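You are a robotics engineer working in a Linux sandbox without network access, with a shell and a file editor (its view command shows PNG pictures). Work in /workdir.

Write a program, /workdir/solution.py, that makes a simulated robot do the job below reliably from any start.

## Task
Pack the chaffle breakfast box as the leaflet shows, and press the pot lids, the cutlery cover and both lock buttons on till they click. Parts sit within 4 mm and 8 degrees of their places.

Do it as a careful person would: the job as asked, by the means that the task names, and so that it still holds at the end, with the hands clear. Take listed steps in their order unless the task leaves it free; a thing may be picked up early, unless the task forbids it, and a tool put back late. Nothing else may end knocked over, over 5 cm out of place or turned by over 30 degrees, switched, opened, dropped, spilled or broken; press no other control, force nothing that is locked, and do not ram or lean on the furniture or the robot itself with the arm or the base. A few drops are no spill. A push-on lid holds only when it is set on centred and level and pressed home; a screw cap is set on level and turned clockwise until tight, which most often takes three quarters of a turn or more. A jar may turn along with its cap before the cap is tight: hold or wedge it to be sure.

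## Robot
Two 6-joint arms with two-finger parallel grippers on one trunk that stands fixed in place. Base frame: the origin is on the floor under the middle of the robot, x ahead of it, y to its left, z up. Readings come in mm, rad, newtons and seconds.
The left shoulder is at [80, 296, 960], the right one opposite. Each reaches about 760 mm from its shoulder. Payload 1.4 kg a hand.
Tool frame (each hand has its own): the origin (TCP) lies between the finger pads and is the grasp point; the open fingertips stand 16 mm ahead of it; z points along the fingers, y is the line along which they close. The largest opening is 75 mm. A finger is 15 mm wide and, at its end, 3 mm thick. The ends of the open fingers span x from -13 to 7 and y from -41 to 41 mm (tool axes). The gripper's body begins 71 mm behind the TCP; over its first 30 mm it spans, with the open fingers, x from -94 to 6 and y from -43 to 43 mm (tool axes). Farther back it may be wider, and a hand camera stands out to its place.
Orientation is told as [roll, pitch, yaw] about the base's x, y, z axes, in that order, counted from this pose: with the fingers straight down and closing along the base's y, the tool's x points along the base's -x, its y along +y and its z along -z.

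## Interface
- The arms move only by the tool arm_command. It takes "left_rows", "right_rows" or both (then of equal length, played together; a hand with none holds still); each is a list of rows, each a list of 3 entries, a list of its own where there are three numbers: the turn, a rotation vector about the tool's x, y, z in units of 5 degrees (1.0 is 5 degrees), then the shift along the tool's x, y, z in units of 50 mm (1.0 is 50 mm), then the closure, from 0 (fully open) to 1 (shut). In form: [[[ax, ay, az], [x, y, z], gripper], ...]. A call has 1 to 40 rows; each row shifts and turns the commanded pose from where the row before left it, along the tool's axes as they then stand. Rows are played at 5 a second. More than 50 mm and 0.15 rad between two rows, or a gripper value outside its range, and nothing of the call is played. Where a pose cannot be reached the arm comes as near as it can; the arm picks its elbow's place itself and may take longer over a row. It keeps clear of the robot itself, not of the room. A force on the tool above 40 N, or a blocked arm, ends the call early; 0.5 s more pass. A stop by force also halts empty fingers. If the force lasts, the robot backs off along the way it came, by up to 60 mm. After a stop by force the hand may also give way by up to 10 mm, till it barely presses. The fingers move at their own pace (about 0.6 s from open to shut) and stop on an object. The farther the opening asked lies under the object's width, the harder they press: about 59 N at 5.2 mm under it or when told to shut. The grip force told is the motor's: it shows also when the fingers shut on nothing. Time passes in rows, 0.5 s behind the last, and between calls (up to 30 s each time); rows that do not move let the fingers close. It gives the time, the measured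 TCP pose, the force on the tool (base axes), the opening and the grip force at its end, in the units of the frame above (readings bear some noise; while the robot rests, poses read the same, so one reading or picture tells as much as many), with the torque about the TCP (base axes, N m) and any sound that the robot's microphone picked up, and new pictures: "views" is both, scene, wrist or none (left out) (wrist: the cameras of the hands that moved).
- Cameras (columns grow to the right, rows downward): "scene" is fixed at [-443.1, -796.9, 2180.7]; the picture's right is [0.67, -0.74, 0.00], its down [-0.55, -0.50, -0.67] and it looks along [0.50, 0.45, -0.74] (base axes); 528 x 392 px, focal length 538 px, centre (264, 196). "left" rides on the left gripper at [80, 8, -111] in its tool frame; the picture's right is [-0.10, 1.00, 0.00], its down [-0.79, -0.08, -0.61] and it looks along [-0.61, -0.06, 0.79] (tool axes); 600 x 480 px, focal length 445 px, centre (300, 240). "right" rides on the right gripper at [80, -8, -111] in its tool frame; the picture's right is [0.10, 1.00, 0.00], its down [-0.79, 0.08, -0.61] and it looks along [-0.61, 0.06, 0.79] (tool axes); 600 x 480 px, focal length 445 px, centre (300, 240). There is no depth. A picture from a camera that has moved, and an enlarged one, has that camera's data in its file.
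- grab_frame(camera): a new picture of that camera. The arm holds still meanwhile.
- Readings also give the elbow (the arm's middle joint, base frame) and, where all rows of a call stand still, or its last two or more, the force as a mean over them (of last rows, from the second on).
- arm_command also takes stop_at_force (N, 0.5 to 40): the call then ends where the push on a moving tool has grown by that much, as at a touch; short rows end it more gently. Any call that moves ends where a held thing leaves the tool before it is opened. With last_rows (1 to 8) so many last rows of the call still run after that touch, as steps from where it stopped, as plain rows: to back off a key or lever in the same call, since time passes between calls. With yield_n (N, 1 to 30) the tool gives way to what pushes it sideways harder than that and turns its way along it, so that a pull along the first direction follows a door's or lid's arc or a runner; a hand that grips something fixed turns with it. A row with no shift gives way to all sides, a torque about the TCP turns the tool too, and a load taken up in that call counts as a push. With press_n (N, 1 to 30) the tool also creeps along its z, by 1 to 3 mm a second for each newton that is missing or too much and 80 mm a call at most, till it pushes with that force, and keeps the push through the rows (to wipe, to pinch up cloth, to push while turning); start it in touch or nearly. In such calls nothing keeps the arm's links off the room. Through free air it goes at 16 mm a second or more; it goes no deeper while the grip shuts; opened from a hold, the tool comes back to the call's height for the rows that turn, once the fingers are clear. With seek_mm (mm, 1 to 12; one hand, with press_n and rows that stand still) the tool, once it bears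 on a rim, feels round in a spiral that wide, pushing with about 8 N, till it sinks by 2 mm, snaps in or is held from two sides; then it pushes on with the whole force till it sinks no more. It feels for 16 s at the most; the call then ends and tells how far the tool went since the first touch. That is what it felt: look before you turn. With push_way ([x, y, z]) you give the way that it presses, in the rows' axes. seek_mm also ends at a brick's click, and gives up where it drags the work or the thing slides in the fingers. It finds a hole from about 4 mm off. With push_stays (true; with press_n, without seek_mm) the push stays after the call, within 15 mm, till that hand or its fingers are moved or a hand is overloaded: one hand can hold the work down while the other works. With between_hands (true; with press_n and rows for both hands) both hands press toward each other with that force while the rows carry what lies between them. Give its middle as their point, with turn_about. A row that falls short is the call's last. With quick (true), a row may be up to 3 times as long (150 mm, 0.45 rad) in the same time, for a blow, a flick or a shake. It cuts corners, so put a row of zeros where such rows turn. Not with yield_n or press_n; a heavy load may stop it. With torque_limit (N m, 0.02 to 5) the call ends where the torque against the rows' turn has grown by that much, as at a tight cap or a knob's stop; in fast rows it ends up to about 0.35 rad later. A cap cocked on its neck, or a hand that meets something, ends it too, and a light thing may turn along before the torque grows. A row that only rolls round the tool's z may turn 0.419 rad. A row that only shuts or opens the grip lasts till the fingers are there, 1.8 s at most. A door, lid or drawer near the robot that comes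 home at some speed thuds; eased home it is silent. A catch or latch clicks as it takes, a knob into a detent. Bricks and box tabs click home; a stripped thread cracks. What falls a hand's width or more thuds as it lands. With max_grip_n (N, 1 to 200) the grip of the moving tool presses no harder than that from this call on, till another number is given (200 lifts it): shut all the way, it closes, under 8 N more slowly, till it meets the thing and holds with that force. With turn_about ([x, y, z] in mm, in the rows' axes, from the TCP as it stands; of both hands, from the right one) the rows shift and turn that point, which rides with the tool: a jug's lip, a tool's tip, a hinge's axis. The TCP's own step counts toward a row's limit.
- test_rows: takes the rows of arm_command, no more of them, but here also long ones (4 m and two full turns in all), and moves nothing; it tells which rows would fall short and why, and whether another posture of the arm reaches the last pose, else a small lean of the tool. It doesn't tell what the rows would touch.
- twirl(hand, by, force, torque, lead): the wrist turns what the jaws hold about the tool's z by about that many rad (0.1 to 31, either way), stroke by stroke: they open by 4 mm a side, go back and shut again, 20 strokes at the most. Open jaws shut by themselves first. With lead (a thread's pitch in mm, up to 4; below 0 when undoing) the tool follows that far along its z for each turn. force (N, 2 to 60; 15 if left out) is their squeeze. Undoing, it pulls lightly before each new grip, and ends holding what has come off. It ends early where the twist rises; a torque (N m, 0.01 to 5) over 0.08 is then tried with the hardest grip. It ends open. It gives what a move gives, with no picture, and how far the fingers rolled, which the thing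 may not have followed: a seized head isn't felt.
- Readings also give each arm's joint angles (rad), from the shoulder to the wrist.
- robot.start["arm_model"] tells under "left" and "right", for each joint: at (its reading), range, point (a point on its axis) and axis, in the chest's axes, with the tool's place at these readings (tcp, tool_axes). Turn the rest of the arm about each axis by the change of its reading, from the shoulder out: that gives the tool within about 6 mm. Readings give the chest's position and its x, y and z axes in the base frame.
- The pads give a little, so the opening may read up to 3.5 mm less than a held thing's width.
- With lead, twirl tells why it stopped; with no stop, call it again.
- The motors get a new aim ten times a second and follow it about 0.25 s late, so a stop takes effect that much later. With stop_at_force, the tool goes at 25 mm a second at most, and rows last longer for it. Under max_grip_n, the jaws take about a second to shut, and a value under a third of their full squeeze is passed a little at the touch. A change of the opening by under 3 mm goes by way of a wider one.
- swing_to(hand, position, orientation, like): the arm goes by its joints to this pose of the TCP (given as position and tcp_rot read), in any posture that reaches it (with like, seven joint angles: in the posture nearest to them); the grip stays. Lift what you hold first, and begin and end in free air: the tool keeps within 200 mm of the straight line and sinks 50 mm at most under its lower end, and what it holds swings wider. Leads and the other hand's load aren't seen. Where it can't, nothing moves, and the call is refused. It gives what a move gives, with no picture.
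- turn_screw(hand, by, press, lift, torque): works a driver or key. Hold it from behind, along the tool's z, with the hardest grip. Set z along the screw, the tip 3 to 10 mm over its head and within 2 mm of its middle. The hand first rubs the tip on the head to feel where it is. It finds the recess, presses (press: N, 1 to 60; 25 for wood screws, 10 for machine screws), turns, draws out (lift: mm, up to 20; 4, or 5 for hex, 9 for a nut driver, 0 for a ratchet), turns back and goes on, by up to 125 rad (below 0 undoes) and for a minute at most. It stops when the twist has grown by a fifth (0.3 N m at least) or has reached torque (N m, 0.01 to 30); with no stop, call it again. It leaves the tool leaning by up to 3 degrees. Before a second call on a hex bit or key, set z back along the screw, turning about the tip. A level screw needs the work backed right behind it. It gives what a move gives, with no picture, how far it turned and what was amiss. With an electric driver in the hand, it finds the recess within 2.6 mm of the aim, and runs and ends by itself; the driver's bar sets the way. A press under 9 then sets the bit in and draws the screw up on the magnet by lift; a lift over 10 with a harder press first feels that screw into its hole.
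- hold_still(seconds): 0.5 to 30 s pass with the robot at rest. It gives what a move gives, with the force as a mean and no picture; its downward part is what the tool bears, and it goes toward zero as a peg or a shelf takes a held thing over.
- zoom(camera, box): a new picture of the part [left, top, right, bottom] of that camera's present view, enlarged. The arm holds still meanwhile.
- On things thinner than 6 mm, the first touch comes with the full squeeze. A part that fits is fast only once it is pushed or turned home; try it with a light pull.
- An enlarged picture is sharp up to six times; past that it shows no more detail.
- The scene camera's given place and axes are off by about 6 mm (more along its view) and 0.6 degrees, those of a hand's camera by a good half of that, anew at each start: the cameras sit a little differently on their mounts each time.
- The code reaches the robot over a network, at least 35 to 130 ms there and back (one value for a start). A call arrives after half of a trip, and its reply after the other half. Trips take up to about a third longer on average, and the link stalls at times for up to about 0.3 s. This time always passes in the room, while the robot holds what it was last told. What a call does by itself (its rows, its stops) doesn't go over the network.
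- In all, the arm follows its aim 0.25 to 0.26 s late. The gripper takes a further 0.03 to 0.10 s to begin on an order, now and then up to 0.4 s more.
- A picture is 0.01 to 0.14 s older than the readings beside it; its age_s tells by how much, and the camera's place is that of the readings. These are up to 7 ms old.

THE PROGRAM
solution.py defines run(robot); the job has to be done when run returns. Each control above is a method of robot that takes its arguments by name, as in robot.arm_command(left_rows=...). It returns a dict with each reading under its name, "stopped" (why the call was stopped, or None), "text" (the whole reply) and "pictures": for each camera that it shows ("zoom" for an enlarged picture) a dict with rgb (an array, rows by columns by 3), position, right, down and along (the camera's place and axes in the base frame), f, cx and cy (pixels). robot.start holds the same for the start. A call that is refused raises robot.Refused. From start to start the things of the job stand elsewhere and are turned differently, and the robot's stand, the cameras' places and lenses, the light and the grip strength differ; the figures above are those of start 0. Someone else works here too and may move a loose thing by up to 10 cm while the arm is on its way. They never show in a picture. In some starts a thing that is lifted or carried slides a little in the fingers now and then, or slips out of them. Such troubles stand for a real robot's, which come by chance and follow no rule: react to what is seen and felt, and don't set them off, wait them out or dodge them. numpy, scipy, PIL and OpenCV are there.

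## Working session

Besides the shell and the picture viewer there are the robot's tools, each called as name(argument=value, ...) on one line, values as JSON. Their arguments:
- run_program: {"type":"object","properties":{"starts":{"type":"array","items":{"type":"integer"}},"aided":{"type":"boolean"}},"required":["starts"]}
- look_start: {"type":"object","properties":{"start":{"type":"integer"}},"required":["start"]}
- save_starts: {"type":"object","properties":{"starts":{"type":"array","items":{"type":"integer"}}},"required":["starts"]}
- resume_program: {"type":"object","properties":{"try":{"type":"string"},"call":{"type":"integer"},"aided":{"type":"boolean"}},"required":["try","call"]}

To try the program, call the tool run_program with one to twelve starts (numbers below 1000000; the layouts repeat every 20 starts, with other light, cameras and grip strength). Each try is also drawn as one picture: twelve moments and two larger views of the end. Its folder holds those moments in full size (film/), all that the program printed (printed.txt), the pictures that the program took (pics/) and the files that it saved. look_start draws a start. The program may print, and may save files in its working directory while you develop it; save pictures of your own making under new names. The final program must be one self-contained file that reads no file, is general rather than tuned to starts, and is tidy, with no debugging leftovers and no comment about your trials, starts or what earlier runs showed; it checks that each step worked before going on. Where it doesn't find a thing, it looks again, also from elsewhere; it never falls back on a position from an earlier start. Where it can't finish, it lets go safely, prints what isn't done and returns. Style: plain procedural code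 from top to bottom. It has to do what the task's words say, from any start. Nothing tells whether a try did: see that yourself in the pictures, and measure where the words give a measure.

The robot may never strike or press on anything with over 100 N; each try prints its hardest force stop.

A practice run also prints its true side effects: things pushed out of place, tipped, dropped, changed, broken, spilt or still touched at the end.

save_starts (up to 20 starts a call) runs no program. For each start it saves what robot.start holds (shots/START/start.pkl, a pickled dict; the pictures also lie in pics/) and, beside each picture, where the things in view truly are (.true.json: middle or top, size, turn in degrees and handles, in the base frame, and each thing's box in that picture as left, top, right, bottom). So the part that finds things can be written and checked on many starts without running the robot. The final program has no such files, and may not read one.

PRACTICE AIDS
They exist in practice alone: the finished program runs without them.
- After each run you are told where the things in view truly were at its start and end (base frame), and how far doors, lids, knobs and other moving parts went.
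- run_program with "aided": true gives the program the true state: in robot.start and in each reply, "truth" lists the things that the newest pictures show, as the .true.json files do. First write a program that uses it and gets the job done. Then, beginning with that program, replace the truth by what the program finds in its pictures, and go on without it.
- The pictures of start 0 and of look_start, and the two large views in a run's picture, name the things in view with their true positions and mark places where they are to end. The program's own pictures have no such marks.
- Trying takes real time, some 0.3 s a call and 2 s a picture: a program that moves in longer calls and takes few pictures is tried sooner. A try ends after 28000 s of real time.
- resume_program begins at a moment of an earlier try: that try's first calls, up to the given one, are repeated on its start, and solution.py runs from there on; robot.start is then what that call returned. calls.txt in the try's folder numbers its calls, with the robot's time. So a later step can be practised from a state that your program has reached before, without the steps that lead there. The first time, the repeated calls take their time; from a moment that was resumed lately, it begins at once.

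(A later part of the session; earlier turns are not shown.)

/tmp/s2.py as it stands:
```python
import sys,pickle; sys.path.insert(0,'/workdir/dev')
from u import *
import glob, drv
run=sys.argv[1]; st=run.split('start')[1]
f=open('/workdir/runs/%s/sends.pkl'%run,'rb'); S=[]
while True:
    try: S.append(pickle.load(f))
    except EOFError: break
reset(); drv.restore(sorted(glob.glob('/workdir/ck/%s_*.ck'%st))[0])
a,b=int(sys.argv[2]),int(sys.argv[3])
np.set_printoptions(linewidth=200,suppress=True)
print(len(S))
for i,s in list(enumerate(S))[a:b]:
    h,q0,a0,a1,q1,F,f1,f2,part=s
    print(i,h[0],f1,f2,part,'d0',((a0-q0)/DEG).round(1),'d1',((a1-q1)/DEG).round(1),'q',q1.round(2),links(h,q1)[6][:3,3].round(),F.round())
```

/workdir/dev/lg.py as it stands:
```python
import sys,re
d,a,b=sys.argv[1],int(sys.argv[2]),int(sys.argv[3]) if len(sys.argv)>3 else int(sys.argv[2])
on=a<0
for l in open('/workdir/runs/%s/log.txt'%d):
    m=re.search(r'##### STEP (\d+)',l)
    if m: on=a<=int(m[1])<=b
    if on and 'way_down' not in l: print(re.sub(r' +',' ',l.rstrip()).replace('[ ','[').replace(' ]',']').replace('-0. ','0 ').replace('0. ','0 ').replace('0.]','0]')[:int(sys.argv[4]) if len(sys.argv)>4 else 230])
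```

View /tmp/m.png

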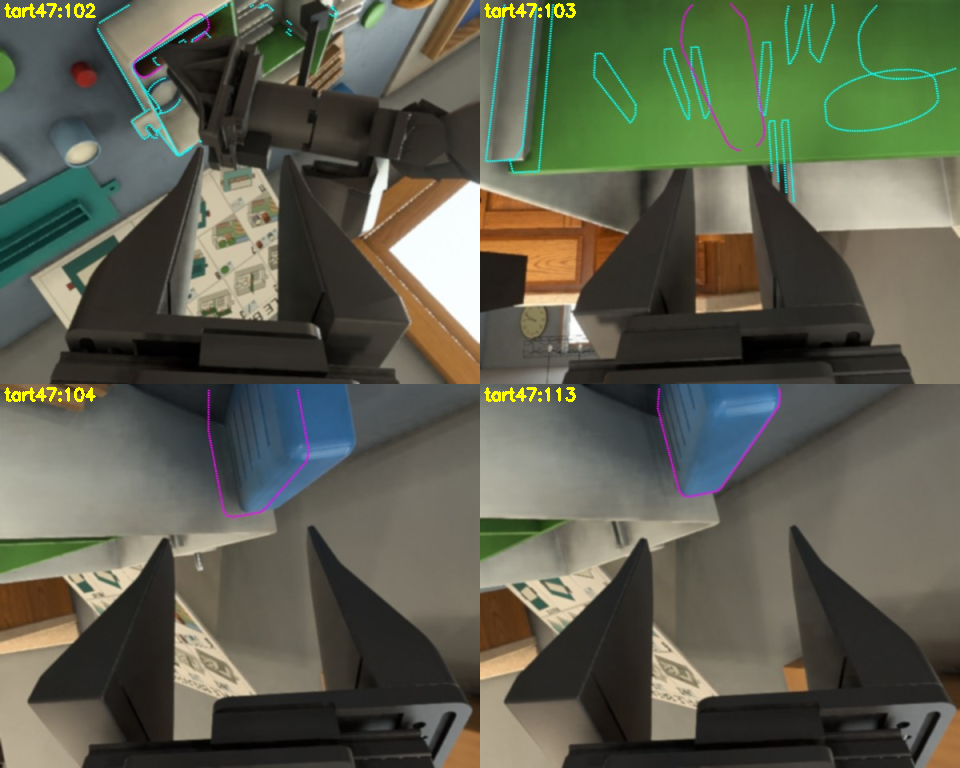

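```bash
cd /workdir; awk '$1>=340 && $1<=353' /tmp/o.txt | cut -c1-210; sed -n '/ 757.0 /,/ 802.8 /p' runs/033_start47/log.txt | cut -c1-200 | head -30; sed -n 470,482p runs/033_start47/calls.txt
```

```text
340 l slide g sausage d0 [-0.2  2.1 -0.2  2.5  0.7 -0.1] d1 [-0.1  2.  -0.   2.5  0.8 -0.2] q [ 0.69  0.81  1.66  0.09  1.04 -0.64] [409. -71. 780.] [-1.  0.  4.]
341 l slide g sausage d0 [-0.1  2.  -0.   2.5  0.8 -0.2] d1 [-0.1  1.8  0.6  2.2  0.8 -0.2] q [ 0.69  0.81  1.66  0.09  1.05 -0.64] [409. -71. 779.] [ 1. -1.  6.]
342 l slide g sausage d0 [-0.1  1.8  0.6  2.2  0.8 -0.2] d1 [-0.1  1.8  0.5  2.5  0.8 -0.3] q [ 0.69  0.81  1.66  0.09  1.05 -0.64] [409. -70. 779.] [ 2. -1.  5.]
343 l slide g sausage d0 [-0.1  1.8  0.5  2.5  0.8 -0.3] d1 [-0.1  1.7  0.6  1.9  0.8 -0.1] q [ 0.69  0.81  1.65  0.1   1.05 -0.64] [409. -70. 779.] [-2. -0.  4.]
344 l slide g sausage d0 [-0.1  1.7  0.6  1.9  0.8 -0.1] d1 [-0.1  1.4  1.   1.8  0.7 -0.2] q [ 0.69  0.81  1.66  0.1   1.05 -0.64] [409. -70. 779.] [ 2. -1.  3.]
345 l slide g sausage d0 [-0.1  1.4  1.   1.8  0.7 -0.2] d1 [-0.   1.6  0.6  2.3  0.7 -0.2] q [ 0.69  0.81  1.66  0.09  1.05 -0.64] [408. -68. 777.] [-3.  2.  6.]
346 l slide g sausage d0 [-0.   1.6  0.6  2.3  0.7 -0.2] d1 [-0.1  1.8  0.7  2.   0.7 -0.4] q [ 0.69  0.83  1.66  0.07  1.05 -0.63] [411. -71. 773.] [ 2. -1.  5.]
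347 l slide g sausage d0 [-0.1  1.8  0.7  2.   0.7 -0.4] d1 [-0.1  1.8  1.1  2.4  0.8 -0.3] q [ 0.69  0.83  1.66  0.07  1.05 -0.64] [410. -71. 770.] [-0. -0.  6.]
348 l grip let_go sausage d0 [-0.1  1.8  1.1  2.4  0.8 -0.3] d1 [-0.   1.7  0.6  1.7  0.5 -0.2] q [ 0.69  0.84  1.67  0.08  1.05 -0.64] [406. -67. 766.] [-2.  0.  4.]
349 l slide g None d0 [-0.   1.7  0.6  1.7  0.5 -0.2] d1 [-0.1 -0.4 -0.6  0.8  0.  -0. ] q [ 0.69  0.77  1.66  0.21  1.06 -0.64] [397. -58. 787.] [ 1. -1. -2.]
350 l grip grab None d0 [-0.  -0.4 -0.7  0.8  0.1 -0. ] d1 [ 0.1 -0.4 -0.7  0.9  0.2 -0.1] q [ 0.68  0.77  1.66  0.21  1.06 -0.64] [398. -57. 787.] [-1. -1.  0.]
351 l travel look_from None d0 [ 0.1 -0.4 -0.7  0.9  0.2 -0.1] d1 [ 0.2  0.8 -0.5  0.5  1.1 -0.2] q [-0.13  1.36  0.47  0.69  0.8  -0.91] [696. 291. 826.] [0. 0. 0.]
352 l travel look_from None d0 [ 0.2  0.8 -0.5  0.5  1.1 -0.2] d1 [-0.1 -0.3 -0.1  0.3  0.2 -0.4] q [-0.19  0.84  0.86  1.13  1.47 -1.81] [591. 427. 943.] [ 1.  1. -0.]
353 l travel look_from None d0 [-0.1 -0.3 -0.1  0.3  0.2 -0.4] d1 [-0.1 -0.4 -0.1  0.1  0.1  0. ] q [ 0.08  0.71  1.05  1.13  1.82 -0.7 ] [523. 330. 949.] [2. 0. 0.]
 757.0 c442 p98 way_down -> 2.98
 757.0 c442 p98 set_down left sausage [407. -51. 744.] drop 4.39 lean35 roll0
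 766.8 c446 p100  observe box s0.74 d[ 1.   0.3 -0.   0.   0.  -0.1] sausage s0.89 d[-1.4 -0.4 -0.9 -0.   0.5 -0.1] warp [-0.1 -0.3 -0.5  0.1 -0.  -0. ] 
 777.0 c455 p100  settle -> [ 1.7 -1.9  2. ]
 781.5 c459 p100  lower -> [7.  4.4] left 9.83 F [ 1. -1.  6.] xy [ 3.8 -3.6]
 783.4 c462 p102  in_hand True slid [-0.8 -0.1 -0.3 -0.   8.3  0.2]
 783.4 c462 p102  observe box s0.68 d[ 0.1  0.5 -0.   0.  -0.  -0.3] sausage s0.92 d[-0.2 -0.2  0.3 -0.1 -0.  -0. ] warp [ 0.3 -0.4 -0.3  0.1  0.  -0.2] 
 788.4 c463 p102  settle -> [ -8.2   8.6 -15.3]
 796.0 c471 p102  settle -> [ 0.6 -0.5 -0.2]
 797.8 c473 p102  lower -> [7.  4.4] left 6.07 F [-0. -0.  6.] xy [ 2.9 -2.5]
 800.2 c477 p104 observe box s0.71 d[-0.7  0.   0.   0.  -0.   0.2] sausage snan d[ 2.3 -0.1  0.1 -0.   0.1  6.7] warp [ 0.1 -0.4  0.3  0.1  0.  -0. ] 
 800.2 c477 p104 seat_error -> sausage [-0.3  1.6  0. ] 6.54
 802.8 c478 p104 === CHECKPOINT step 5 call 478 cpu 137 rss 592 06:30
470 796.0 s arm_command
471 796.9 s arm_command
472 797.8 s arm_command
473 798.8 s arm_command
474 800.2 s arm_command
475 800.7 s grab_frame
476 801.0 s grab_frame
477 802.8 s hold_still
478 805.2 s arm_command
479 810.8 s arm_command
480 810.9 s grab_frame
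481 816.5 s arm_command
482 816.7 s grab_frame
```

```bash
cd /workdir; python3 dev/lg.py 033_start42 5 5 210 | tail -32;  python3 dev/lg.py 033_start44 5 5 210 | tail -22; sed -n '/ 619.4 /,/ 646.3 /p' runs/033_start47/log.txt | cut -c1-200
```

```text
 710.9 c440 p103 settle -> [-0.2 1.8 -2.9]
 719.7 c451 p103 lower -> [56. 51. 43.8 36.7 29.5 22.4] left 21.72 F [-7. 3. -1.] xy [-1.7 0]
 722.2 c453 p103 settle -> [-2.4 0.4 -1.9]
 729.8 c458 p105 observe box s0.64 d[1. 2.6 -0.1 0 0 0] ice pack s0.81 d[0 2.8 0.6 3.2 -0.1 -0.2] warp [0.1 0.3 0.1 -0.1 0 0.1]
 729.8 c458 p105 seat_error -> ice pack [-3.5 -1. 10.4] 7.89
 729.8 c458 p105 recover !!! the ice pack sits askew [28.4, 21.6]
 738.0 c459 p105 seat_error -> ice pack [-3.5 -1. 10.4] 7.89
 738.0 c459 p105 ease_off_guide
 738.0 c459 p105 grab right ice pack [474. -16. 780] mark 2.55 which 0 span 26 lean3 roll3 at [-34. 0 59.] slant [-5. 0 10]
 746.7 c462 p106 observe box s0.60 d[-0.9 1. 0 0 0 -0.3] ice pack s0.65 d[0.3 -0.1 0.1 0 0 0.5] warp [-0.2 -0.3 -0.2 0.1 0 -0]
 753.2 c467 p106 lower -> [0] left -1.90 F [0 1. 1.] xy [0.1 0.2]
 755.0 c469 p106 grab -> opening 23.70
 757.6 c471 p106 settle -> [-1.2 0.5 -3.6]
 764.7 c476 p108 observe box s0.72 d[1. 0.1 0 0 0 3.2] ice pack s0.84 d[0.9 -4.4 0 0 0 4.3] warp [0 -0.7 0.4 0.1 0 0.2]
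 764.7 c476 p108 seat_error -> ice pack [-1.2 -3.5 -0.1] 1.11
 764.7 c476 p108 seat_error -> ice pack [-1.2 -3.5 -0.1] 1.11
 764.7 c476 p108 shove [-0.2 3.4 -0]
 770.3 c480 p108 settle -> [0.4 0.1 1.6]
 771.3 c481 p108 lower -> [-3] left -1.13 F [-7. -4. 1.] xy [0 0.8]
 778.2 c489 p110 observe box s0.75 d[0.1 -0.4 0 0 0 0.1] ice pack s0.66 d[1.5 0 -0.2 0 0 0] warp [-0.3 -0.1 -0.1 0.2 0 -0]
 778.2 c489 p110 seat_error -> ice pack [-0.7 -3.3 -0.4] 1.04
 778.2 c489 p110 seat_error -> ice pack [-0.7 -3.3 -0.4] 1.04
 778.2 c489 p110 shove [-0.2 3.3 -0]
 787.3 c496 p110 lower -> [-3] left -0.35 F [2. 1. 1.] xy [0.2 -0.7]
 794.5 c504 p112 observe box s0.77 d[-0.3 0.3 0 0 0 0] ice pack s0.72 d[0.8 -0.1 -0.6 0.1 -0.3 0.2] warp [-0.5 -0.3 0.6 0.2 0 0]
 794.5 c504 p112 seat_error -> ice pack [-1.7 -3.5 -1.] 3.79
 794.5 c504 p112 seat_error -> ice pack [-1.7 -3.5 -1.] 3.79
 794.5 c504 p112 shove [-0.2 3.3 -0]
 804.2 c511 p112 lower -> [-3] left -0.71 F [-2. -1. 3.] xy [0.2 -0]
 811.6 c519 p114 observe box s0.75 d[0.2 0 0 0 0 0.1] ice pack s0.72 d[1.2 0.1 0.2 0.1 0 0.8] warp [-0.3 -0.1 -0.3 0.3 0 0]
 811.6 c519 p114 seat_error -> ice pack [-1.5 -2.9 -0.9] 3.86
 814.8 c520 p114 === CHECKPOINT step 6 call 520 cpu 133 rss 345 06:28
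 638.3 c373 p93 observe box s0.79 d[1.1 2.1 0 -0.1 0 -0.2] ice pack s0.84 d[0 0.8 -0.4 0 -0.1 0] warp [-0.7 0.6 -0.5 -0.1 0 0.2]
 651.0 c385 p93 lower -> [56. 51. 44.6 38.1 31.7 25.3] left 25.86 F [0 0 -2.] xy [0 -0.1]
 658.2 c392 p95 observe box s0.83 d[-2.2 -0.6 0 0 0 0.3] ice pack s0.57 d[5.1 -0.2 -0.6 0 0.2 -0.6] warp [0 0 0.3 0 0 -0.1]
 658.2 c392 p95 seat_error -> ice pack [1.1 2.7 -0.7] 0.88
 658.2 c392 p95 seat_error -> ice pack [1.1 2.7 -0.7] 0.88
 658.2 c392 p95 shove [0 -2.7 0]
 673.2 c399 p95 settle -> [0.4 -0.5 1.3]
 674.4 c400 p95 lower -> [-3] left 1.59 F [6. -4. 1.] xy [1.3 -0.6]
 686.7 c409 p97 observe box s0.75 d[0.6 0.1 0 0 0 -0.3] ice pack s0.73 d[0.5 -0.2 0.1 0 -0.1 0.9] warp [0.6 -0.2 0.4 0 -0.1 -0.1]
 686.7 c409 p97 seat_error -> ice pack [0.9 2.8 -0.7] 0.33
 686.7 c409 p97 seat_error -> ice pack [0.9 2.8 -0.7] 0.33
 686.7 c409 p97 shove [0 -2.8 0]
 694.7 c415 p97 settle -> [1. -0.8 -0.5]
 696.0 c416 p97 lower -> [-3] left 0.65 F [7. -5. 2.] xy [1.1 -0.9]
 705.3 c425 p99 observe box s0.77 d[0 -0.1 0 0.1 0 0.1] ice pack s0.77 d[2.1 -1. 0.2 -0.1 0 -0.3] warp [0.3 0 0.4 0.3 -0.2 -0.1]
 705.3 c425 p99 seat_error -> ice pack [2.2 3.4 -0.6] 0.13
 705.3 c425 p99 seat_error -> ice pack [2.2 3.4 -0.6] 0.13
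 705.3 c425 p99 shove [0.1 -3.4 0]
 711.9 c429 p99 lower -> [-3] left -0.06 F [0 0 2.] xy [0 -0]
 719.4 c437 p101 observe box s0.77 d[-0.2 0 0 0 0 0] ice pack s0.76 d[1.9 0 0.1 0 -0.1 0] warp [0.2 0.3 0 0.1 -0.3 -0.2]
 719.4 c437 p101 seat_error -> ice pack [2.2 3.4 -0.6] 0.13
 722.7 c438 p101 === CHECKPOINT step 6 call 438 cpu 111 rss 329 06:26
 619.4 c363 p81 way_down -> 4.15
 619.4 c363 p81 set_down right sausage [409. -52. 744.] drop 0.00 lean3 roll1
 629.3 c367 p83  in_hand True slid [-0.2  0.2  0.4 -0.  -0.4  0.2]
 629.3 c367 p83  observe box s0.73 d[-0.1 -0.3 -0.   0.  -0.  -0. ] sausage s0.94 d[-0.1 -0.1  0.2 -0.1  0.3  0. ] warp [ 0.2  0.1 -0.4 -0.1 -0.2 -0. ] 
 640.1 c376 p83  settle -> [ 1.   0.8 -1.8]
 642.8 c379 p83  lower -> [ 7.   2.  -3.5] left 0.45 F [-0. -1.  5.] xy [2.2 0.7]
 646.3 c384 p85 observe box s0.69 d[-0.3 -0.1 -0.   0.  -0.   0. ] sausage s0.24 d[ 0.3  0.1  0.  -0.   0.   0. ] warp [ 0.3  0.1  0.1 -0.1 -0.1 -0. ] 
```

```bash
cd /workdir; for d in runs/02[2-9]_* runs/03*; do echo -n "$d: "; grep "seat_error -> ice pack" $d/log.txt 2>/dev/null | tail -1 | sed 's/.*ice pack//' ; echo; done | grep "\[" ; grep -n "ice pack" src/b_models.py
```

```text
runs/022_start23:  [ 1.6  4.9 -0.2] 1.66
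runs/022_start27:  [3.2 1.7 0. ] 1.34
runs/022_start29:  [ 0.8 -0.6 -0.5] 0.31
runs/022_start31:  [ 3.8 -0.5  0.1] 2.76
runs/022_start36:  [ 1.6 -1.3 -1.1] 0.98
runs/023_start20:  [ 0.2 -1.1 -0.3] 0.04
runs/023_start21:  [ 0.2 -0.9 -0.9] 0.32
runs/023_start22:  [ 2.  -1.2 -0.5] 0.73
runs/023_start24:  [ 0.9 -1.4 -0.5] 1.97
runs/023_start26:  [-0.3 -0.3 -0.9] 0.13
runs/023_start28:  [-0.6 -1.2 -0.5] 0.66
runs/030_start30:  [ 3.6  0.5 -0.5] 1.55
runs/030_start34:  [5.4 3.1 9.8] 22.66
runs/030_start35:  [ 1.2 -1.3 -0.8] 0.39
runs/030_start53:  [ 4.1 -0.2 -0.1] 1.22
runs/030_start57:  [-1.4  0.6 -0.8] 0.12
runs/030_start79:  [ 0.2 -0.3 -0.7] 1.41
runs/030_start86:  [ 0.7 -0.7  0. ] 0.10
runs/031_start34:  [ 3.   4.  -0.3] 6.38
runs/033_start40:  [ 1.3  1.6 -0.7] 0.49
runs/033_start42:  [-1.5 -2.9 -0.9] 3.86
runs/033_start44:  [ 2.2  3.4 -0.6] 0.13
runs/033_start47:  [ 1.5  0.3 -0.2] 0.35
runs/033_start51:  [ 1.6 -2.7 -0.3] 0.22
runs/033_start63:  [ 1.1 -0.2 -0.5] 0.17
runs/033_start65:  [-106.1  288.7   -3.3] 15.69
runs/033_start92:  [ 1.8 -0.4 -0.7] 0.37
118:    'ice pack': kind('blue', [rounded(block(-41.7, 41.7, -7.6, 7.6, 4.3, 48.7), 4.3)], lying=[90]),
```

```bash
cd /workdir; cat src/i_observing.py
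```

```text
# ---------------------------------------------------------------- close looks

def follow(part, pose):
    """Gives a part a new pose; what sits on it goes along."""
    for rider in PARTS:
        if rider.get('on') is part:
            follow(rider, pose @ inverse(part['pose']) @ rider['pose'])
    part['pose'] = pose


def update_held():
    for hand, arm in ARMS.items():
        if arm['part']:
            arm['part']['pose'] = tool_pose(hand) @ arm['part']['grasp']


def around(part, without=()):
    """The solids of the other parts that may hide it."""
    return solids_of(near(centre_of(part), [p for p in PARTS if p['pose'] is not None and not any(p is w for w in (part, *without))], 200))


def resting(part, mm=2., degrees=2., loose=0.4):
    """The prior for a part that stands on something; loose is how far its height and lean may differ."""
    if part.get('on') and part['on']['kind'] == 'stand':
        return prior_at(part['pose'], np.zeros(3), part['pose'], mm, 0.8, loose, 6, loose / 2, 0.8)
    return prior_at(part['pose'], KINDS[part['kind']]['middle'], np.eye(4), mm, mm, loose, loose / 2, loose / 2, degrees)


def gripped(part, mm=1.5, degrees=1.5):
    """The prior for a part between the fingers."""
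    return prior_at(part['pose'], inverse(part['grasp'])[:3, 3], tool_pose(part['hand']), mm, 0.8, mm, 1.2, degrees, 1.2)


def bearers(base):
    """A part and what it sits on, with their priors, from the bottom up; one that has been packed starts from its seat."""
    if base is None:
        return []
    if base.get('done'):
        follow(base, base['on']['pose'] @ base['seat'])
    spreads = {'box': (1.5, 0.6, 0.2), 'stand': (1.5, 2, 0.1), 'lid': (0.7, 0.4, 0.3)}.get(base['kind'], (1.5, 2))
    return bearers(base.get('on')) + [(base, resting(base, *spreads))]


def seen_as(part):
    """The shape by which a part is best seen, and the solids that may hide it. The stand's dividers and the box's lid count with it."""
    these = [rider for rider in riders(part) if part['kind'] == 'stand' or rider['kind'] == 'lid' and rider.get('done')]
    return with_riders(part, these), around(part, these + [top for rider in these for top in riders(rider)])


def fit_part(part, views, prior, reaches=(10, 7, 5, 3, 2, 2), start=None):
    shape, others = seen_as(part)
    return track(shape, part['pose'] if start is None else start, views, prior, reaches, others, part['pose'])


def fit_widely(part, views, prior, pose):
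    """Fits a part that is expected at a pose, from several starts if the first fit is poor."""
    shape, others = seen_as(part)
    enough, gain = (0.68, 0.12) if part['kind'] == 'box' else (0.82, 0.08)
    best = first = track(shape, pose, views, prior, (10, 7, 5, 3, 2, 2), others)
    for move in np.kron(np.eye(6)[[3, 1, 0, 5][('divider' not in part['kind']):]], [[1], [-1]]) * [3 + 0.06 * shape['size'][0], 4, 0, 0.17, 0, 0.06]:
        if best[2] > enough or first[3] <= 25:
            break
        fit = track(shape, pose @ screw(move), views, prior, (13, 9, 6, 4, 2, 2), others, pose)
        if fit[2] > max(best[2], first[2] + gain, 0.5) and fit[3] > 0.6 * first[3]:
            best = fit
    return best


def observe(views, things):
    """Corrects the poses of parts by what the hands see from where they stand.

    Each part comes with its prior, which holds it to the one before it if it sits on that.
    Returns for each hand what leads from its computed pose to its true one, and for each part
    the share of its outline that was found (not a number where too little of it is in sight to tell).
    """
    update_held()
    n, hands, supports, move = 6 * len(things), list(SIDE), [], np.eye(4)
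    H = block_diag(np.zeros((n, n)), *[np.linalg.inv(spread_at(tool_pose(h), 0.8, 0.2)) for h in hands])
    g, floor = np.zeros(n + 12), np.linalg.inv(weights(0.15, 0.15, 0.15, 0.1, 0.1, 0.1))
    for k, (part, prior) in enumerate(things):
        local, own, borne = adjoint(inverse(part['pose'])), np.eye(6, n + 12, 6 * k), k > 0 and part.get('on') is things[k - 1][0]
        J = own - local @ adjoint(part['on']['pose']) @ np.eye(6, n + 12, 6 * k - 6) if borne else own
        H, move = H + J.T @ prior @ J, move if borne else np.eye(4)
        pose, _, support, count, evidence = fit_widely(part, views, prior, move @ part['pose'])
        supports.append(support if count > 25 else np.nan)
        if support > 0.35:
            move, offset = pose @ inverse(part['pose']), unscrew(inverse(part['pose']) @ pose)
            for view, information, pull in evidence:
                J = own + sum(sign * local @ np.eye(6, n + 12, n + 6 * hands.index(h)) for h, sign in ((part['hand'], 1), (view['hand'], -1)) if h)
                term = np.linalg.solve(np.eye(6) + information @ floor, np.c_[information, pull + information @ offset])
                H, g = H + J.T @ term[:, :6] @ J, g + J.T @ term[:, 6]
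    steps = np.linalg.solve(H, g).reshape(-1, 6)
    for (part, _), pose in zip(things, [part['pose'] @ screw(step) for (part, _), step in zip(things, steps)]):
        follow(part, pose)
        if part['hand']:
            part['grasp'] = inverse(tool_pose(part['hand'])) @ pose
    tools = {h: tool_pose(h) for h in hands}
    return {h: tools[h] @ screw(adjoint(inverse(tools[h])) @ step) @ inverse(tools[h]) for h, step in zip(hands, steps[-2:])}, supports


def riders(part):
    return [other for other in PARTS if other.get('on') is part and other['pose'] is not None]


def with_riders(part, these=None):
    """The shape of a part together with all that sits on it, or with these of its riders."""
    shape = dict(KINDS[part['kind']])
    for rider in riders(part) if these is None else these:
        M, more = inverse(part['pose']) @ rider['pose'], with_riders(rider)
        shape.update(outlines=shape['outlines'] + [(apply(M, corners), colour) for corners, colour in more['outlines']],
                     solids=shape['solids'] + moved(M, more['solids']), colour=shape['colour'] + '+' + more['colour'],
                     **{key: np.vstack([shape[key], apply(M, more[key])]) for key in ('hull', 'cloud')})
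    return shape


def lowest(part):
    return lowest(part['on']) if part.get('on') else part


def find_again(part, views, reach=20):
    """Finds a part that has been pushed by about so far, with what sits on it; tells whether it did."""
    shape, middle = with_riders(part), centre_of(part)
    others = solids_of([p for p in near(middle, standing([part]), 200) if lowest(p) is not part and lowest(part) is not p])
    x, y, yaw = (RANDOM.normal(size=(50 * reach, 3)) * [reach, reach, 0.35] * RANDOM.choice([0.3, 1], (50 * reach, 3))).T
    poses = shift(middle[0] + x, middle[1] + y, middle[2]) @ about(2, yaw) @ shift(*-middle) @ part['pose']
    spread = adjoint(inverse(part['pose']) @ shift(*middle))[:, [0, 1, 5]] * [5, 5, 0.07]
    hunted = hunt(shape, poses, views, [hunting_maps(view, shape, others) for view in views], spread, rounds=4)[0]
    fits = []
    for pose in [*hunted[:12:4], *poses[np.argsort(np.hypot(x, y) + 60 * abs(yaw))[:600:50]]]:
        prior = prior_at(pose, shape['middle'], np.eye(4), 12, 12, 0.2, 0.05, 0.05, 12)
        fits.append(track(shape, pose, views, prior, (18, 12, 8, 5, 3, 2, 2), others))
        if fits[-1][2] > 0.7 and fits[-1][3] > 40:
            break
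    pose, _, support, count, _ = max(fits, key=lambda fit: fit[2] * min(fit[3], 40))
    found = support > (0.42 if part['kind'] == 'stand' else 0.55) and count > 25
    if found:
        follow(part, pose)
    return found


def find_in_hand(part, views, enough=0.7):
    """Whether a part is seen between the fingers; finds it there if it has slid or turned."""
    update_held()
    shape, tool = KINDS[part['kind']], tool_pose(part['hand'])
    loose = prior_at(part['pose'], inverse(part['grasp'])[:3, 3], tool, 12, 1.2, 12, 2, 20, 2)
    unmoved, best = fit_part(part, views, gripped(part)), fit_part(part, views, loose, (16, 12, 8, 5, 3, 2, 2))
    if max(unmoved[2], best[2]) < enough:
        moves = RANDOM.normal(size=(1200, 6)) * [9, 0.5, 9, 0.02, 0.3, 0.02] * RANDOM.choice([0.4, 1, 2], (1200, 1))
        starts, spread = tool @ screw(moves) @ part['grasp'], adjoint(inverse(part['grasp'])) * [4, 0.5, 4, 0.02, 0.1, 0.02]
        hunted = hunt(shape, starts, views, [hunting_maps(view, shape) for view in views], spread)[0]
        for start in [*hunted[:9:3], *starts[abs(moves[:, 4]) < 0.25][:10 * len(views)]]:
            best = max(best, fit_part(part, views, loose, (16, 12, 8, 5, 3, 2, 2), start), key=lambda fit: fit[2] * min(fit[3], 40))
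            if best[2] > enough + 0.05:
                break
    if best[2] > max(unmoved[2] + (0.04 if len(views) > 1 else 0.2), 0.48):
        part['grasp'] = inverse(tool) @ best[0]
    return max(unmoved[2], best[2]) > 0.48


def watch(hand, points, busy, hiding):
    """A picture of points from beside the other arm, which takes the given joint angles meanwhile; none if it cannot be had."""
    maps, other, middle = relief(), OTHER[hand], points.mean(0)
    q = np.vstack([true_joints(hand), camera_choices(hand, middle, (200, 450), maps)])
    for angles in busy:
        q = q[arm_gap(hand, q, angles) > 38]
    if not len(q):
        return []
    seen, rays = in_sight(hand, q, points)
    across = norm(np.cross(unit(rays.mean(1)), unit(middle - (tool_pose(other) @ mount(other))[:3, 3])))
    sideways = abs(unit(rays.mean(1)) @ tool_pose(other)[:3, 1])
    marks = 0.7 * across + 0.5 * sideways - norm(rays.mean(1)) / 400 - 0.15 * effort(hand, q) + 0.2 * (effort(hand, q) == 0)
    some = np.argsort(-marks - 3 * seen.mean(1) + RANDOM.normal(size=len(q)) * 0.3 * (effort(hand, q) > 0))[:60]
    solids = hiding + arm_solids(other, links(other, true_joints(other)), ARMS[other]['opening'])
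    shown = [(seen[k] & ~hidden(points, points[0] - rays[k, 0], solids)).mean() for k in some]
    q = q[some[np.argsort(-marks[some] - 3 * np.array(shown))]]
    if effort(hand, q[0]) == 0:
        return [take(hand)]
    try:
        return [look_from(hand, q, maps)]
    except Setback:
        return []


def table_corners():
    return [f(np.argwhere(WORLD['table']), 0) + ORIGIN for f in (np.min, np.max)]


def look_ahead(hand, part, tool, maps):
    """A picture of a part, not too flat, from a pose that differs no more than need be from that of a tool."""
    moves = RANDOM.normal(size=(900, 6)) * [40, 40, 25, 0.25, 0.25, 0.25] * np.linspace(0, 1.8, 900)[:, None]
    turns = screw(moves * [0, 0, 0, 1, 1, 1])
    q = solve_joints(hand, shift(*(tool[:3, 3] + moves[:, :3]).T) @ turns @ shift(*-tool[:3, 3]) @ tool)
    good = np.flatnonzero(joint_room(hand, q) > 0.004)
    good = good[(headroom(hand, q[good], maps) > 3.9) & (body_gap(hand, q[good]) > 0)]
    if not len(good):
        return take(hand)
    points = apply(part['pose'], KINDS[part['kind']]['cloud']) + [0, 0, 1]
    seen, rays = in_sight(hand, q[good], points)
    marks = 1.5 * np.minimum(-unit(rays.mean(1))[:, 2], 0.45) - norm(moves[good] / [400, 400, 400, 2.5, 2.5, 2.5])
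    some, others = np.argsort(-marks - np.minimum(seen.mean(1), 0.75))[:150:3], around(part)
    shown = np.array([(seen[k] & ~hidden(points, points[0] - rays[k, 0], others)).mean() for k in some])
    return look_from(hand, q[good[some[np.argsort(-marks[some] - np.minimum(shown, 0.75))]]], maps)


def over_box(point, margin=0):
    return (abs(apply(inverse(WORLD['box']['pose']), [point])[0, :2]) < np.array([111, 83]) + margin).all()


def fit_anyhow(shape, pose, views, others):
    """Fits a part that is free to lean; of the poses that leave it alike, the most upright is taken."""
    middle = apply(pose, [shape['middle']])[0]
    prior = prior_at(pose, shape['middle'], np.eye(4), 10, 10, 10, 12, 12, 12)
    poses = track(shape, pose, best_views(views, middle, 6), prior, (14, 10, 7, 5, 3, 2, 2), solids_of(near(middle, others)))[0] @ shape['alike']
    return poses[poses[:, 2, 2].round(3).argmax()]


def find_anyhow(name, views, low, high):
    """Poses that a part may have if it leans or lies on other things."""
    shape, others = KINDS[name], standing()
    maps = [hunting_maps(view, shape, solids_of([p for p in others if KINDS[p['kind']]['colour'] == shape['colour']])) for view in views]
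    points, shown, seen = RANDOM.uniform([*low, TABLE + 5], [*high, TABLE + 100], (80000, 3)), 0, 1
    for view, (colour, free) in zip(views, maps):
        u = pixels(view, apply(inverse(view['pose']), points)) + 1
        shown, seen = shown + lookup(free, u) * lookup(colour, u), seen + lookup(free, u)
    points = points[np.argsort(-shown / seen)[:int(shape['size'][0] * 3)]]
    points = points[RANDOM.integers(len(points), size=6000)] + RANDOM.normal(size=(6000, 3)) * 0.08 * shape['size'][0] * [1, 1, 0.3]
    leans = RANDOM.normal(size=(6000, 6)) * [0, 0, 0, 1, 1, 0] * RANDOM.choice([0.1, 0.6], (6000, 1))
    poses = screw(leans) @ about(2, RANDOM.uniform(0, 2 * np.pi, 6000)) @ shape['rests'][RANDOM.integers(len(shape['rests']), size=6000)]
    poses = shift(*(points - apply(poses, [shape['middle']])[:, 0]).T) @ poses
    spread = adjoint(shift(*shape['middle'])) * [6, 6, 6, 0.15, 0.15, 0.15]
    return [fit_anyhow(shape, hunt(shape, some, views, maps, spread, 7, 8)[0][0], views, others) for some in np.split(poses, 6)]


def search(name, views, low, high, guesses):
    """The credit and the pose of a part that may be on a stretch of the table, in a seat of the box, or near one of some poses."""
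    shape, box = KINDS[name], WORLD['box']
    pose, _, support, count, _ = fit_part(box, best_views(views, centre_of(box)), resting(box, 3, 2, 0.2))
    if support > 0.6 and count > 150:
        follow(box, pose)
    others, seats = standing(), [box['pose'] @ seat for kind, on, seat in STEPS if kind == name and on == 'box']
    poses = [fit_flat(shape, seat, best_views(views, seat[:3, 3]), near(seat[:3, 3], others))[0] for seat in seats]
    best = likeliest(shape, poses + [pose for pose in find(name, views, low, high) if not over_box(pose[:3, 3])], views, others)
    if best[0] < 0.8:
        poses = find_anyhow(name, views, low, high) + guesses + [fit_anyhow(shape, pose, views, others) for pose in guesses]
        loose = likeliest(shape, poses, views, others)
        best = loose if loose[0] > best[0] + 0.04 else best
    return best


def look_closer(name, pose, views):
    """Close pictures of a part, from ways that differ from those of the views so far."""
    points, maps, more = apply(pose, KINDS[name]['cloud']) + [0, 0, 1], relief(extra=moved(pose, KINDS[name]['solids'])), []
    middle, others = points.mean(0), solids_of(near(pose[:3, 3], standing(), 200))
    hands = sorted([hand for hand in SIDE if not ARMS[hand]['part']], key=lambda hand: norm(middle - shoulder(hand)))
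    for hand in hands[:1] * 2 + hands[-1:]:
        q = camera_choices(hand, middle, (210, 380), maps)
        if len(q):
            seen, rays = in_sight(hand, q, points)
            ways = [unit(middle - view['pose'][:3, 3]) for view in best_views(views + more, middle, 4)] + [np.array([0, 0, 1.])]
            marks = norm(unit(rays.mean(1))[:, None] - ways).min(1) - 0.5 * unit(rays.mean(1))[:, 2] - norm(rays.mean(1)) / 500
            some = np.argsort(-marks - 3 * seen.mean(1))[:60]
            shown = np.array([(seen[k] & ~hidden(points, points[0] - rays[k, 0], others)).mean() for k in some])
            with contextlib.suppress(Setback):
                more.append(look_from(hand, q[some[np.argsort(-marks[some] - shown)]], maps))
    return more


def surroundings(part):
    return [np.clip(centre_of(part)[:2] + way, *table_corners()) for way in (-140, 140)]


def check_around(part):
    """Looks whether the things around a part still stand where they did."""
    views = survey(*surroundings(part))
    for other in near(centre_of(part), standing(), 280):
        if not other.get('on') and other['kind'] not in ('rack', 'board'):
            support, count = fit_widely(other, best_views(views, centre_of(other)) or views, resting(other), other['pose'])[2:4]
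            other['lost'] = support < 0.4 and count > 40


def refit_riders(part, views):
    """Fits what sits loosely on a part, each by itself, and notes which are not there any more."""
    for rider in [rider for rider in riders(part) if not rider.get('done')]:
        pose, _, support, count, _ = fit_widely(rider, views, resting(rider, 3, 3, 1), rider['pose'])
        rider['lost'] = support < 0.5 and count > 25
        if support > 0.5:
            follow(rider, pose)


def look_for_bearer(part):
    """Finds a part that bears others, and tells of those whether they are still on it."""
    for _ in range(3):
        views = best_views(survey(*surroundings(part), 3), centre_of(part), 4)
        if views and (find_again(part, views, 15) or find_again(part, views, 70) or fit_part(part, views, resting(part))[2] > 0.55):
            return refit_riders(part, views)
    if part['kind'] != 'stand':
        raise Setback(f'the {part["kind"]} is not to be seen')


def look_for(part):
    """Finds a part that is not where it was: first nearby, then all over the table. What is doubtful is looked at closer."""
    name, stretches = part['kind'], [(*table_corners(), 2)] * 2
    if name in ('box', 'stand') or riders(part):
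        return look_for_bearer(part)
    guesses = [] if part['pose'] is None else [part['pose']]
    for low, high, times in [(*surroundings(part), 3)] + stretches if guesses else stretches:
        part['pose'], views = None, survey(low, high, times)
        mark, pose = search(name, views, low - 40, high + 40, guesses)
        if 0.3 < mark < 0.75:
            views += look_closer(name, pose, views)
            mark, pose = search(name, views, pose[:2, 3] - 90, pose[:2, 3] + 90, guesses + [pose])
        if mark > 0.5:
            part.update(pose=pose, found=True)
            stands = [p for p in near(centre_of(part), standing(), 70) if p['kind'] == 'stand' and 'divider' in name and pose[2, 2] > 0.9]
            part['on'] = WORLD['box'] if over_box(centre_of(part)) else stands[0] if stands else None
            return None
    raise Setback(f'the {name} is not to be seen')
```

```bash
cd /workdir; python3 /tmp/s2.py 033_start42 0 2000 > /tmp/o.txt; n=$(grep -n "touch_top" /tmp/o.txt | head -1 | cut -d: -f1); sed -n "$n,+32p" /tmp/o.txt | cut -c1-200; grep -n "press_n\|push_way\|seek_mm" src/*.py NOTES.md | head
```

```text
360 r grip touch_top None d0 [ 0.1 -0.5 -0.5  0.4  0.3 -0.3] d1 [ 0.1 -0.4 -0.6  0.6  0.4 -0.2] q [0.49 0.71 1.34 0.91 1.64 1.95] [493. -38. 867.] [ 2.  2. -1.]
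361 r travel touch_top None d0 [ 0.1 -0.4 -0.6  0.6  0.4 -0.2] d1 [-0.1  0.9 -1.5  1.1 -0.2 -0.2] q [0.49 0.96 0.96 1.19 1.49 1.86] [491. -11. 847.] [-5. -3. -0.]
362 r slide g None d0 [-0.1  0.9 -1.5  1.1 -0.2 -0.2] d1 [-0.1  0.7 -0.8  0.4 -0.1 -0.1] q [0.49 0.99 1.   1.14 1.48 1.86] [491. -12. 827.] [-7. -2.  1.]
363 r slide g None d0 [-0.1  0.7 -0.8  0.4 -0.1 -0.1] d1 [-0.2  0.7 -1.1  0.8 -0.2  0.1] q [0.49 0.99 0.99 1.14 1.48 1.86] [491. -11. 827.] [-5. -3. -1.]
364 r slide g None d0 [-0.2  0.7 -1.1  0.8 -0.2  0.1] d1 [-0.2  0.7 -0.4  0.2  0.   0.2] q [0.49 1.   1.01 1.11 1.47 1.86] [491. -10. 817.] [-7. -4.  1.]
365 r slide g None d0 [-0.2  0.7 -0.4  0.2  0.   0.2] d1 [ 0.   1.1  0.3 -1.   0.6  0.1] q [0.49 1.   1.01 1.11 1.47 1.86] [491. -10. 817.] [4. 2. 3.]
366 r slide g None d0 [ 0.   1.1  0.3 -1.   0.6  0.1] d1 [ 0.1  1.1  0.1 -1.2  0.6  0.4] q [0.49 1.01 1.   1.12 1.47 1.87] [490.  -8. 816.] [ 0. -1.  4.]
367 r slide g None d0 [ 0.1  1.1  0.1 -1.2  0.6  0.4] d1 [ 0.6  1.2 -0.1 -1.2  0.7  0.6] q [0.49 1.01 0.99 1.13 1.47 1.87] [490.  -8. 816.] [ 2. -0.  5.]
368 r slide g None d0 [ 0.6  1.2 -0.1 -1.2  0.7  0.6] d1 [ 0.7  1.4 -0.5 -1.1  0.2  0.3] q [0.5  1.01 0.99 1.13 1.48 1.88] [490.  -7. 817.] [ 0. -2.  3.]
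369 r slide g None d0 [ 0.7  1.4 -0.5 -1.1  0.2  0.3] d1 [ 0.2 -0.3 -0.4  0.1  0.4  0.2] q [0.49 1.01 0.97 1.15 1.47 1.87] [492.  -9. 823.] [ 1.  0. -1.]
370 r slide g None d0 [ 0.2 -0.3 -0.4  0.1  0.4  0.2] d1 [-0.  -0.2 -0.9  0.6  0.3 -0.4] q [0.49 0.98 0.86 1.29 1.47 1.86] [491.  -9. 865.] [-5. -2. -1.]
371 r grip touch_top None d0 [-0.  -0.2 -0.9  0.6  0.3 -0.4] d1 [-0.  -0.2 -0.9  0.7  0.3 -0.3] q [0.49 0.98 0.86 1.29 1.47 1.86] [492.  -9. 865.] [-0. -0. -2.]
372 r travel touch_top None d0 [-0.  -0.2 -0.9  0.7  0.3 -0.3] d1 [-0.  -0.3 -0.4  0.1 -0.3 -0.1] q [0.48 0.95 1.01 1.14 1.46 1.81] [491. -14. 841.] [-8. -4.  0.]
373 r slide g None d0 [-0.  -0.3 -0.4  0.1 -0.3 -0.1] d1 [-0.   0.4 -0.1  0.  -0.3 -0. ] q [0.48 0.96 1.05 1.08 1.46 1.82] [492. -12. 826.] [-6. -2.  0.]
374 r slide g None d0 [-0.   0.4 -0.1  0.  -0.3 -0. ] d1 [-0.  -0.  -0.4  0.1 -0.4  0.3] q [0.48 0.96 1.06 1.08 1.46 1.82] [490. -13. 826.] [-4. -2. -1.]
375 r slide g None d0 [-0.  -0.  -0.4  0.1 -0.4  0.3] d1 [ 0.1  0.3 -0.9  0.7 -0.1  0.3] q [0.48 0.96 1.06 1.07 1.45 1.82] [493. -11. 826.] [2. 1. 1.]
376 r slide g None d0 [ 0.1  0.3 -0.9  0.7 -0.1  0.3] d1 [ 0.   0.3 -0.8  0.8  0.1  0.1] q [0.48 0.96 1.06 1.08 1.45 1.82] [491. -12. 827.] [ 5.  3. -0.]
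377 r slide g None d0 [ 0.   0.3 -0.8  0.8  0.1  0.1] d1 [-0.1  0.7  0.  -0.4 -0.1 -0.2] q [0.48 0.97 1.07 1.05 1.46 1.83] [490. -11. 817.] [2. 1. 1.]
378 r slide g None d0 [-0.1  0.7  0.  -0.4 -0.1 -0.2] d1 [ 0.2  1.1  0.5 -1.3  0.1 -0.1] q [0.48 0.97 1.08 1.05 1.45 1.82] [490. -11. 816.] [-3. -1.  5.]
379 r slide g None d0 [ 0.2  1.1  0.5 -1.3  0.1 -0.1] d1 [ 0.3  1.2  0.3 -1.5  0.1  0.2] q [0.48 0.98 1.07 1.06 1.45 1.82] [490. -10. 817.] [ 1. -1.  4.]
380 r slide g None d0 [ 0.3  1.2  0.3 -1.5  0.1  0.2] d1 [ 0.8  1.6 -0.4 -1.1  0.2  0.4] q [0.48 0.97 1.07 1.05 1.45 1.83] [490. -10. 817.] [ 1. -2.  4.]
381 r slide g None d0 [ 0.8  1.6 -0.4 -1.1  0.2  0.4] d1 [ 0.8  1.3 -0.2 -1.1  0.1  0.2] q [0.49 0.98 1.05 1.06 1.45 1.84] [492.  -7. 817.] [-2. -3.  2.]
382 r slide g None d0 [ 0.8  1.3 -0.2 -1.1  0.1  0.2] d1 [ 0.2 -0.1 -0.6  0.3  0.1 -0. ] q [0.48 0.98 1.04 1.08 1.45 1.84] [493.  -8. 824.] [-0. -1. -3.]
383 r slide g None d0 [ 0.2 -0.1 -0.6  0.3  0.1 -0. ] d1 [-0.1 -0.1 -0.9  0.8 -0.  -0.2] q [0.48 0.94 0.94 1.21 1.45 1.84] [492.  -8. 865.] [ 9.  4. -0.]
384 r grip touch_top None d0 [-0.1 -0.1 -0.9  0.8 -0.  -0.2] d1 [ 0.  -0.1 -1.   0.9 -0.  -0. ] q [0.48 0.94 0.94 1.21 1.45 1.83] [493.  -9. 865.] [ 2.  2. -1.]
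385 r travel touch_top None d0 [ 0.  -0.1 -1.   0.9 -0.  -0. ] d1 [ 0.3 -0.6  0.1 -0.1  0.5  0.3] q [0.5  0.87 1.16 1.01 1.51 1.84] [489. -13. 841.] [ 4.  1. -1.]
386 r slide g None d0 [ 0.3 -0.6  0.1 -0.1  0.5  0.3] d1 [0.3 0.3 0.2 0.2 0.5 0.3] q [0.5  0.88 1.19 0.95 1.51 1.85] [490.  -9. 828.] [ 0. -1.  1.]
387 r slide g None d0 [0.3 0.3 0.2 0.2 0.5 0.3] d1 [ 0.4 -0.4  0.5 -0.   0.6  0.5] q [0.5  0.88 1.19 0.96 1.51 1.85] [489. -10. 828.] [ 4.  2. -1.]
388 r slide g None d0 [ 0.4 -0.4  0.5 -0.   0.6  0.5] d1 [ 0.4 -0.3 -0.3  0.4  0.6  0.4] q [0.5  0.88 1.21 0.94 1.51 1.85] [488. -11. 825.] [1. 0. 0.]
389 r slide g None d0 [ 0.4 -0.3 -0.3  0.4  0.6  0.4] d1 [ 0.3 -0.  -0.9  1.   0.3  0.2] q [0.51 0.88 1.21 0.95 1.52 1.86] [487. -10. 825.] [ 7.  3. -2.]
390 r slide g None d0 [ 0.3 -0.  -0.9  1.   0.3  0.2] d1 [ 0.2  0.8 -0.4  0.3 -0.  -0. ] q [0.51 0.89 1.23 0.91 1.52 1.86] [488. -10. 818.] [-2. -1.  3.]
391 r slide g None d0 [ 0.2  0.8 -0.4  0.3 -0.  -0. ] d1 [ 0.2  1.3  0.2 -0.8 -0.  -0. ] q [0.51 0.89 1.23 0.91 1.52 1.86] [488. -10. 818.] [-2. -1.  3.]
392 r slide g None d0 [ 0.2  1.3  0.2 -0.8 -0.  -0. ] d1 [ 0.4  1.   0.6 -0.9  0.   0.4] q [0.51 0.9  1.2  0.92 1.52 1.86] [491.  -7. 818.] [5. 1. 4.]
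```

```bash
cd /workdir; cat dev/ed.py; cat dev/solution_dev.py; cat solution.py; cat dev/dry.py; grep -n "slide(hand, hover\|withdraw\|0\.06, 0, 0, 0\|0\.09" src/*.py
```

```text
import re
def sub(f,a,b,n=1):
    p='/workdir/src/'+f+('' if f.endswith('.py') else '.py'); s=open(p).read()
    assert s.count(a)>=1,(f,a[:60]); assert n==0 or s.count(a)==n,(f,a[:60],s.count(a))
    open(p,'w').write(s.replace(a,b))
def put(f,name,text):
    """replace a top-level function (text may hold several, or be empty)"""
    p='/workdir/src/'+f+('' if f.endswith('.py') else '.py'); s=open(p).read()
    m=re.search(r'^def %s\(.*?(?=^\S|\Z)'%name,s,re.S|re.M) if False else re.search(r'^def %s\([^\n]*\n(?:(?:[ \t][^\n]*)?\n)*'%name,s+'\n',re.M)
    assert m,(f,name)
    tail=s[m.end():]; new=s[:m.start()]+(text.strip('\n')+'\n\n\n' if text.strip() else '')+tail
    open(p,'w').write(new.rstrip('\n')+'\n')
import sys; sys.path.insert(0,'/workdir/dev'); import drv
def run(robot): drv.main(robot)
import sys; sys.path.insert(0,'/workdir/dev'); import drv
from core import *
import core
def run(robot):
    orig=core.roll_to_wall; n=[0]
    def roll(hand,part,tool):
        n[0]+=1; B=WORLD['box']['pose']
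        if n[0]==1 and drv.START in('42','44'): return orig(hand,part,shift(*(B[:3,0]*(5 if drv.START=='42' else -5)))@tool)
        if n[0]==1 and drv.START in('47','51'):
            top=apply(part['grasp'],[[0,0,50]])[0]; pivot=shift(*apply(tool,[top])[0])@about(2,heading(B))
            return core.settle(hand,pivot@about(0,-6*DEG)@inverse(pivot)@tool,1.,2,25.,top)
        return orig(hand,part,tool)
    core.roll_to_wall=roll
    drv.main(robot)
"""kinematic dry run of the planner: python3 dry.py state.pkl [v]"""
import sys; sys.path.insert(0,'/workdir/dev')
from u import *
import functools,traceback
OUT=[]; W={}
def tdesc(t): return 'l%.0f'%np.degrees(np.arccos(-t[2,2]))
def send(hand,path=(),rest=0,closing=0,**o):
    arm=ARMS[hand]; path=list(path); W['t']+=0.6+0.2*(len(path)+rest)
    if path: arm['aim']=path[-1]; arm['q']=path[-1].copy()
    want=(1-arm['closure'])*75; arm['opening']=max(want,W.get(hand,0)) if want<0.1 else want
core.STICTION=0*core.STICTION; core.send=send; core.take=lambda h:dict(hand=h); core.resync=lambda h:None
def observe(views,things): core.update_held(); return {h:np.eye(4) for h in SIDE},[1.]*len(things)
core.observe=observe; core.find_in_hand=lambda p,v,*a:True; core.look_for_bearer=lambda p:None; core.fit_widely=lambda p,*a,**k:(p['pose'],0,1.,99,[]); core.fit_part=lambda p,*a,**k:(p['pose'],0,1.,99,[])
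def press(h,g,p,heard): WORLD["heard"]+=1; return 0.
core.press=press
def wrap(name,f):
    o=getattr(core,name)
    def g(*a,**k): f(*a,**k); return o(*a,**k)
    setattr(core,name,g)
def on_grab(h,p,g): W[h]=g['width'][0]; OUT.append('g%s%s%s%s'%(h[0].upper(),tdesc(p['pose']@g['tool'][0]),'' if g['sound'][0] else '~%.0f'%np.degrees(norm(unscrew(inverse(g['grip'][0])@g['tool'][0])[3:])),'w%d'%g['which'][0] if g['which'][0] and p['kind']!='box' else ''))
def on_ho(p,plan): W[OTHER[p['hand']]]=plan['taken']['width'][0]; OUT.append('HO')
wrap('grab',on_grab); wrap('hand_over',on_ho)
wrap('set_down',lambda p,t,w,b=None:OUT.append(('seat' if b else 'park')+tdesc(t['poses'](w)[0]@inverse(p['grasp']))+('d%.0f'%t['drop'](w)[0] if t['drop'](w)[0]>.5 else '')))
wrap('drag',lambda h,t,l,p:OUT.append('drag%.0f/%.0f'%(norm((p-l['pose'])[:2,3]),unscrew(inverse(l['pose'])@p)[5]/DEG)))
wrap('recover',lambda t:OUT.append('!!'+str(t)+'!!'))
_ti=core.tip_in
def tip_in(h,p,P,g,m):
    t0=tool_pose(h); r=_ti(h,p,P,g,m); OUT.append('<tip none>' if r is None else '<tip l%.0f r%.0f->%.0f at%s->%s move%s back%.0f->%.0f>'%(np.degrees(np.arccos(-r[0][2,2])),np.degrees(np.arcsin(t0[2,1])),np.degrees(np.arcsin(r[0][2,1])),g['grip'][0][:3,3].round(),r[1][:3,3].round(),(r[0]-t0)[:3,3].round(),core.backing(p['kind'],g['grip'][0]),core.backing(p['kind'],r[1]))); return r
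core.tip_in=tip_in
_route=core.route
def route(hand,goal,maps):
    r=_route(hand,goal,maps)
    if r is None:
        q=np.array([true_joints(hand),goal]); OUT.append('<noroute %s %s head%s gap%s body%s>'%(hand,sys._getframe(2).f_code.co_name,headroom(hand,q,maps).round(),arm_gap(hand,q).round(),body_gap(hand,q).round()))
    return r
core.route=route
core.print=lambda *a:None
def dry(f):
    reset(); load_state(f); W['t']=0; t0=time.process_time()
    for h,a in ARMS.items(): a.update(q=read_joints(h,home(h)),sag=np.zeros(6),opening=75.); a['aim']=a['q'].copy()
    for p in PARTS:
        if 'divider' in p['kind']: p['on']=[s for s in PARTS if s['kind']=='stand'][0]
    res=[]; [s.setdefault('place',s['pose']) for s in PARTS if s['kind']=='stand']
    try:
        for k,(fn,a) in enumerate([(core.bring_box_near,())]+[(core.do_step,s) for s in STEPS]):
            OUT.clear(); OUT.append('%d%s:'%(k-1,a[0][:2] if a else ''))
            try: core.persist(fn,*a,tries=4)
            finally: res.append(' '.join(OUT))
    except Setback as e: res.append('FAILED '+str(e))
    except Exception: res.append(traceback.format_exc()[-600:])
    if 'v' not in sys.argv: res=[r for r in res if len(r.split())>3 or '~' in r or 'FAIL' in r]
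    print(f.split('/')[-2][-7:],'t%.0f cpu%.0f'%(W['t'],time.process_time()-t0),' | '.join(res),flush=True)
if __name__=='__main__':
    for s in sys.argv[1].split(','): dry(__import__('glob').glob('/workdir/states/start%s/state.pkl'%s)[0])
src/c_arm.py:102:    down = unit(np.cross(along, [-0.097 * s, 0.9953, 0]))
src/c_arm.py:219:    rows = np.clip(rows + lead + arm['sag'], LOW - [0, 0, 0.06, 0, 0, 0], HIGH)
src/d_space.py:217:    way = np.clip([ARMS[hand]['aim']] + [read_joints(hand, q) + ARMS[hand]['sag'] for q in way[1:]], LOW - [0, 0, 0.06, 0, 0, 0], HIGH)
src/e_vision.py:22:    usual = np.array([-0.09, 0.06])
src/h_grips.py:136:    reach = 516 * (np.cos(0.09) - np.cos((np.nan_to_num(q[..., 2]) - 0.24) / 2))
src/j_handling.py:29:    slide(hand, hover_over(hand, tool_pose(hand), least, relief()), speed)
src/j_handling.py:208:        slide(hand, hover)
src/j_handling.py:236:        slide(hand, hover_over(hand, tool_pose(hand), 30 if 'divider' in part['kind'] else 12, [WORLD['fixtures']]), 30.)
src/j_handling.py:421:        withdraw(taker, back + 30)
src/j_handling.py:426:    withdraw(giver, back + 30)
src/j_handling.py:431:def withdraw(hand, way):
src/j_handling.py:516:        slide(hand, hover_over(hand, goal, max(entry + 10, left + 10, task['lift']), maps))
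```

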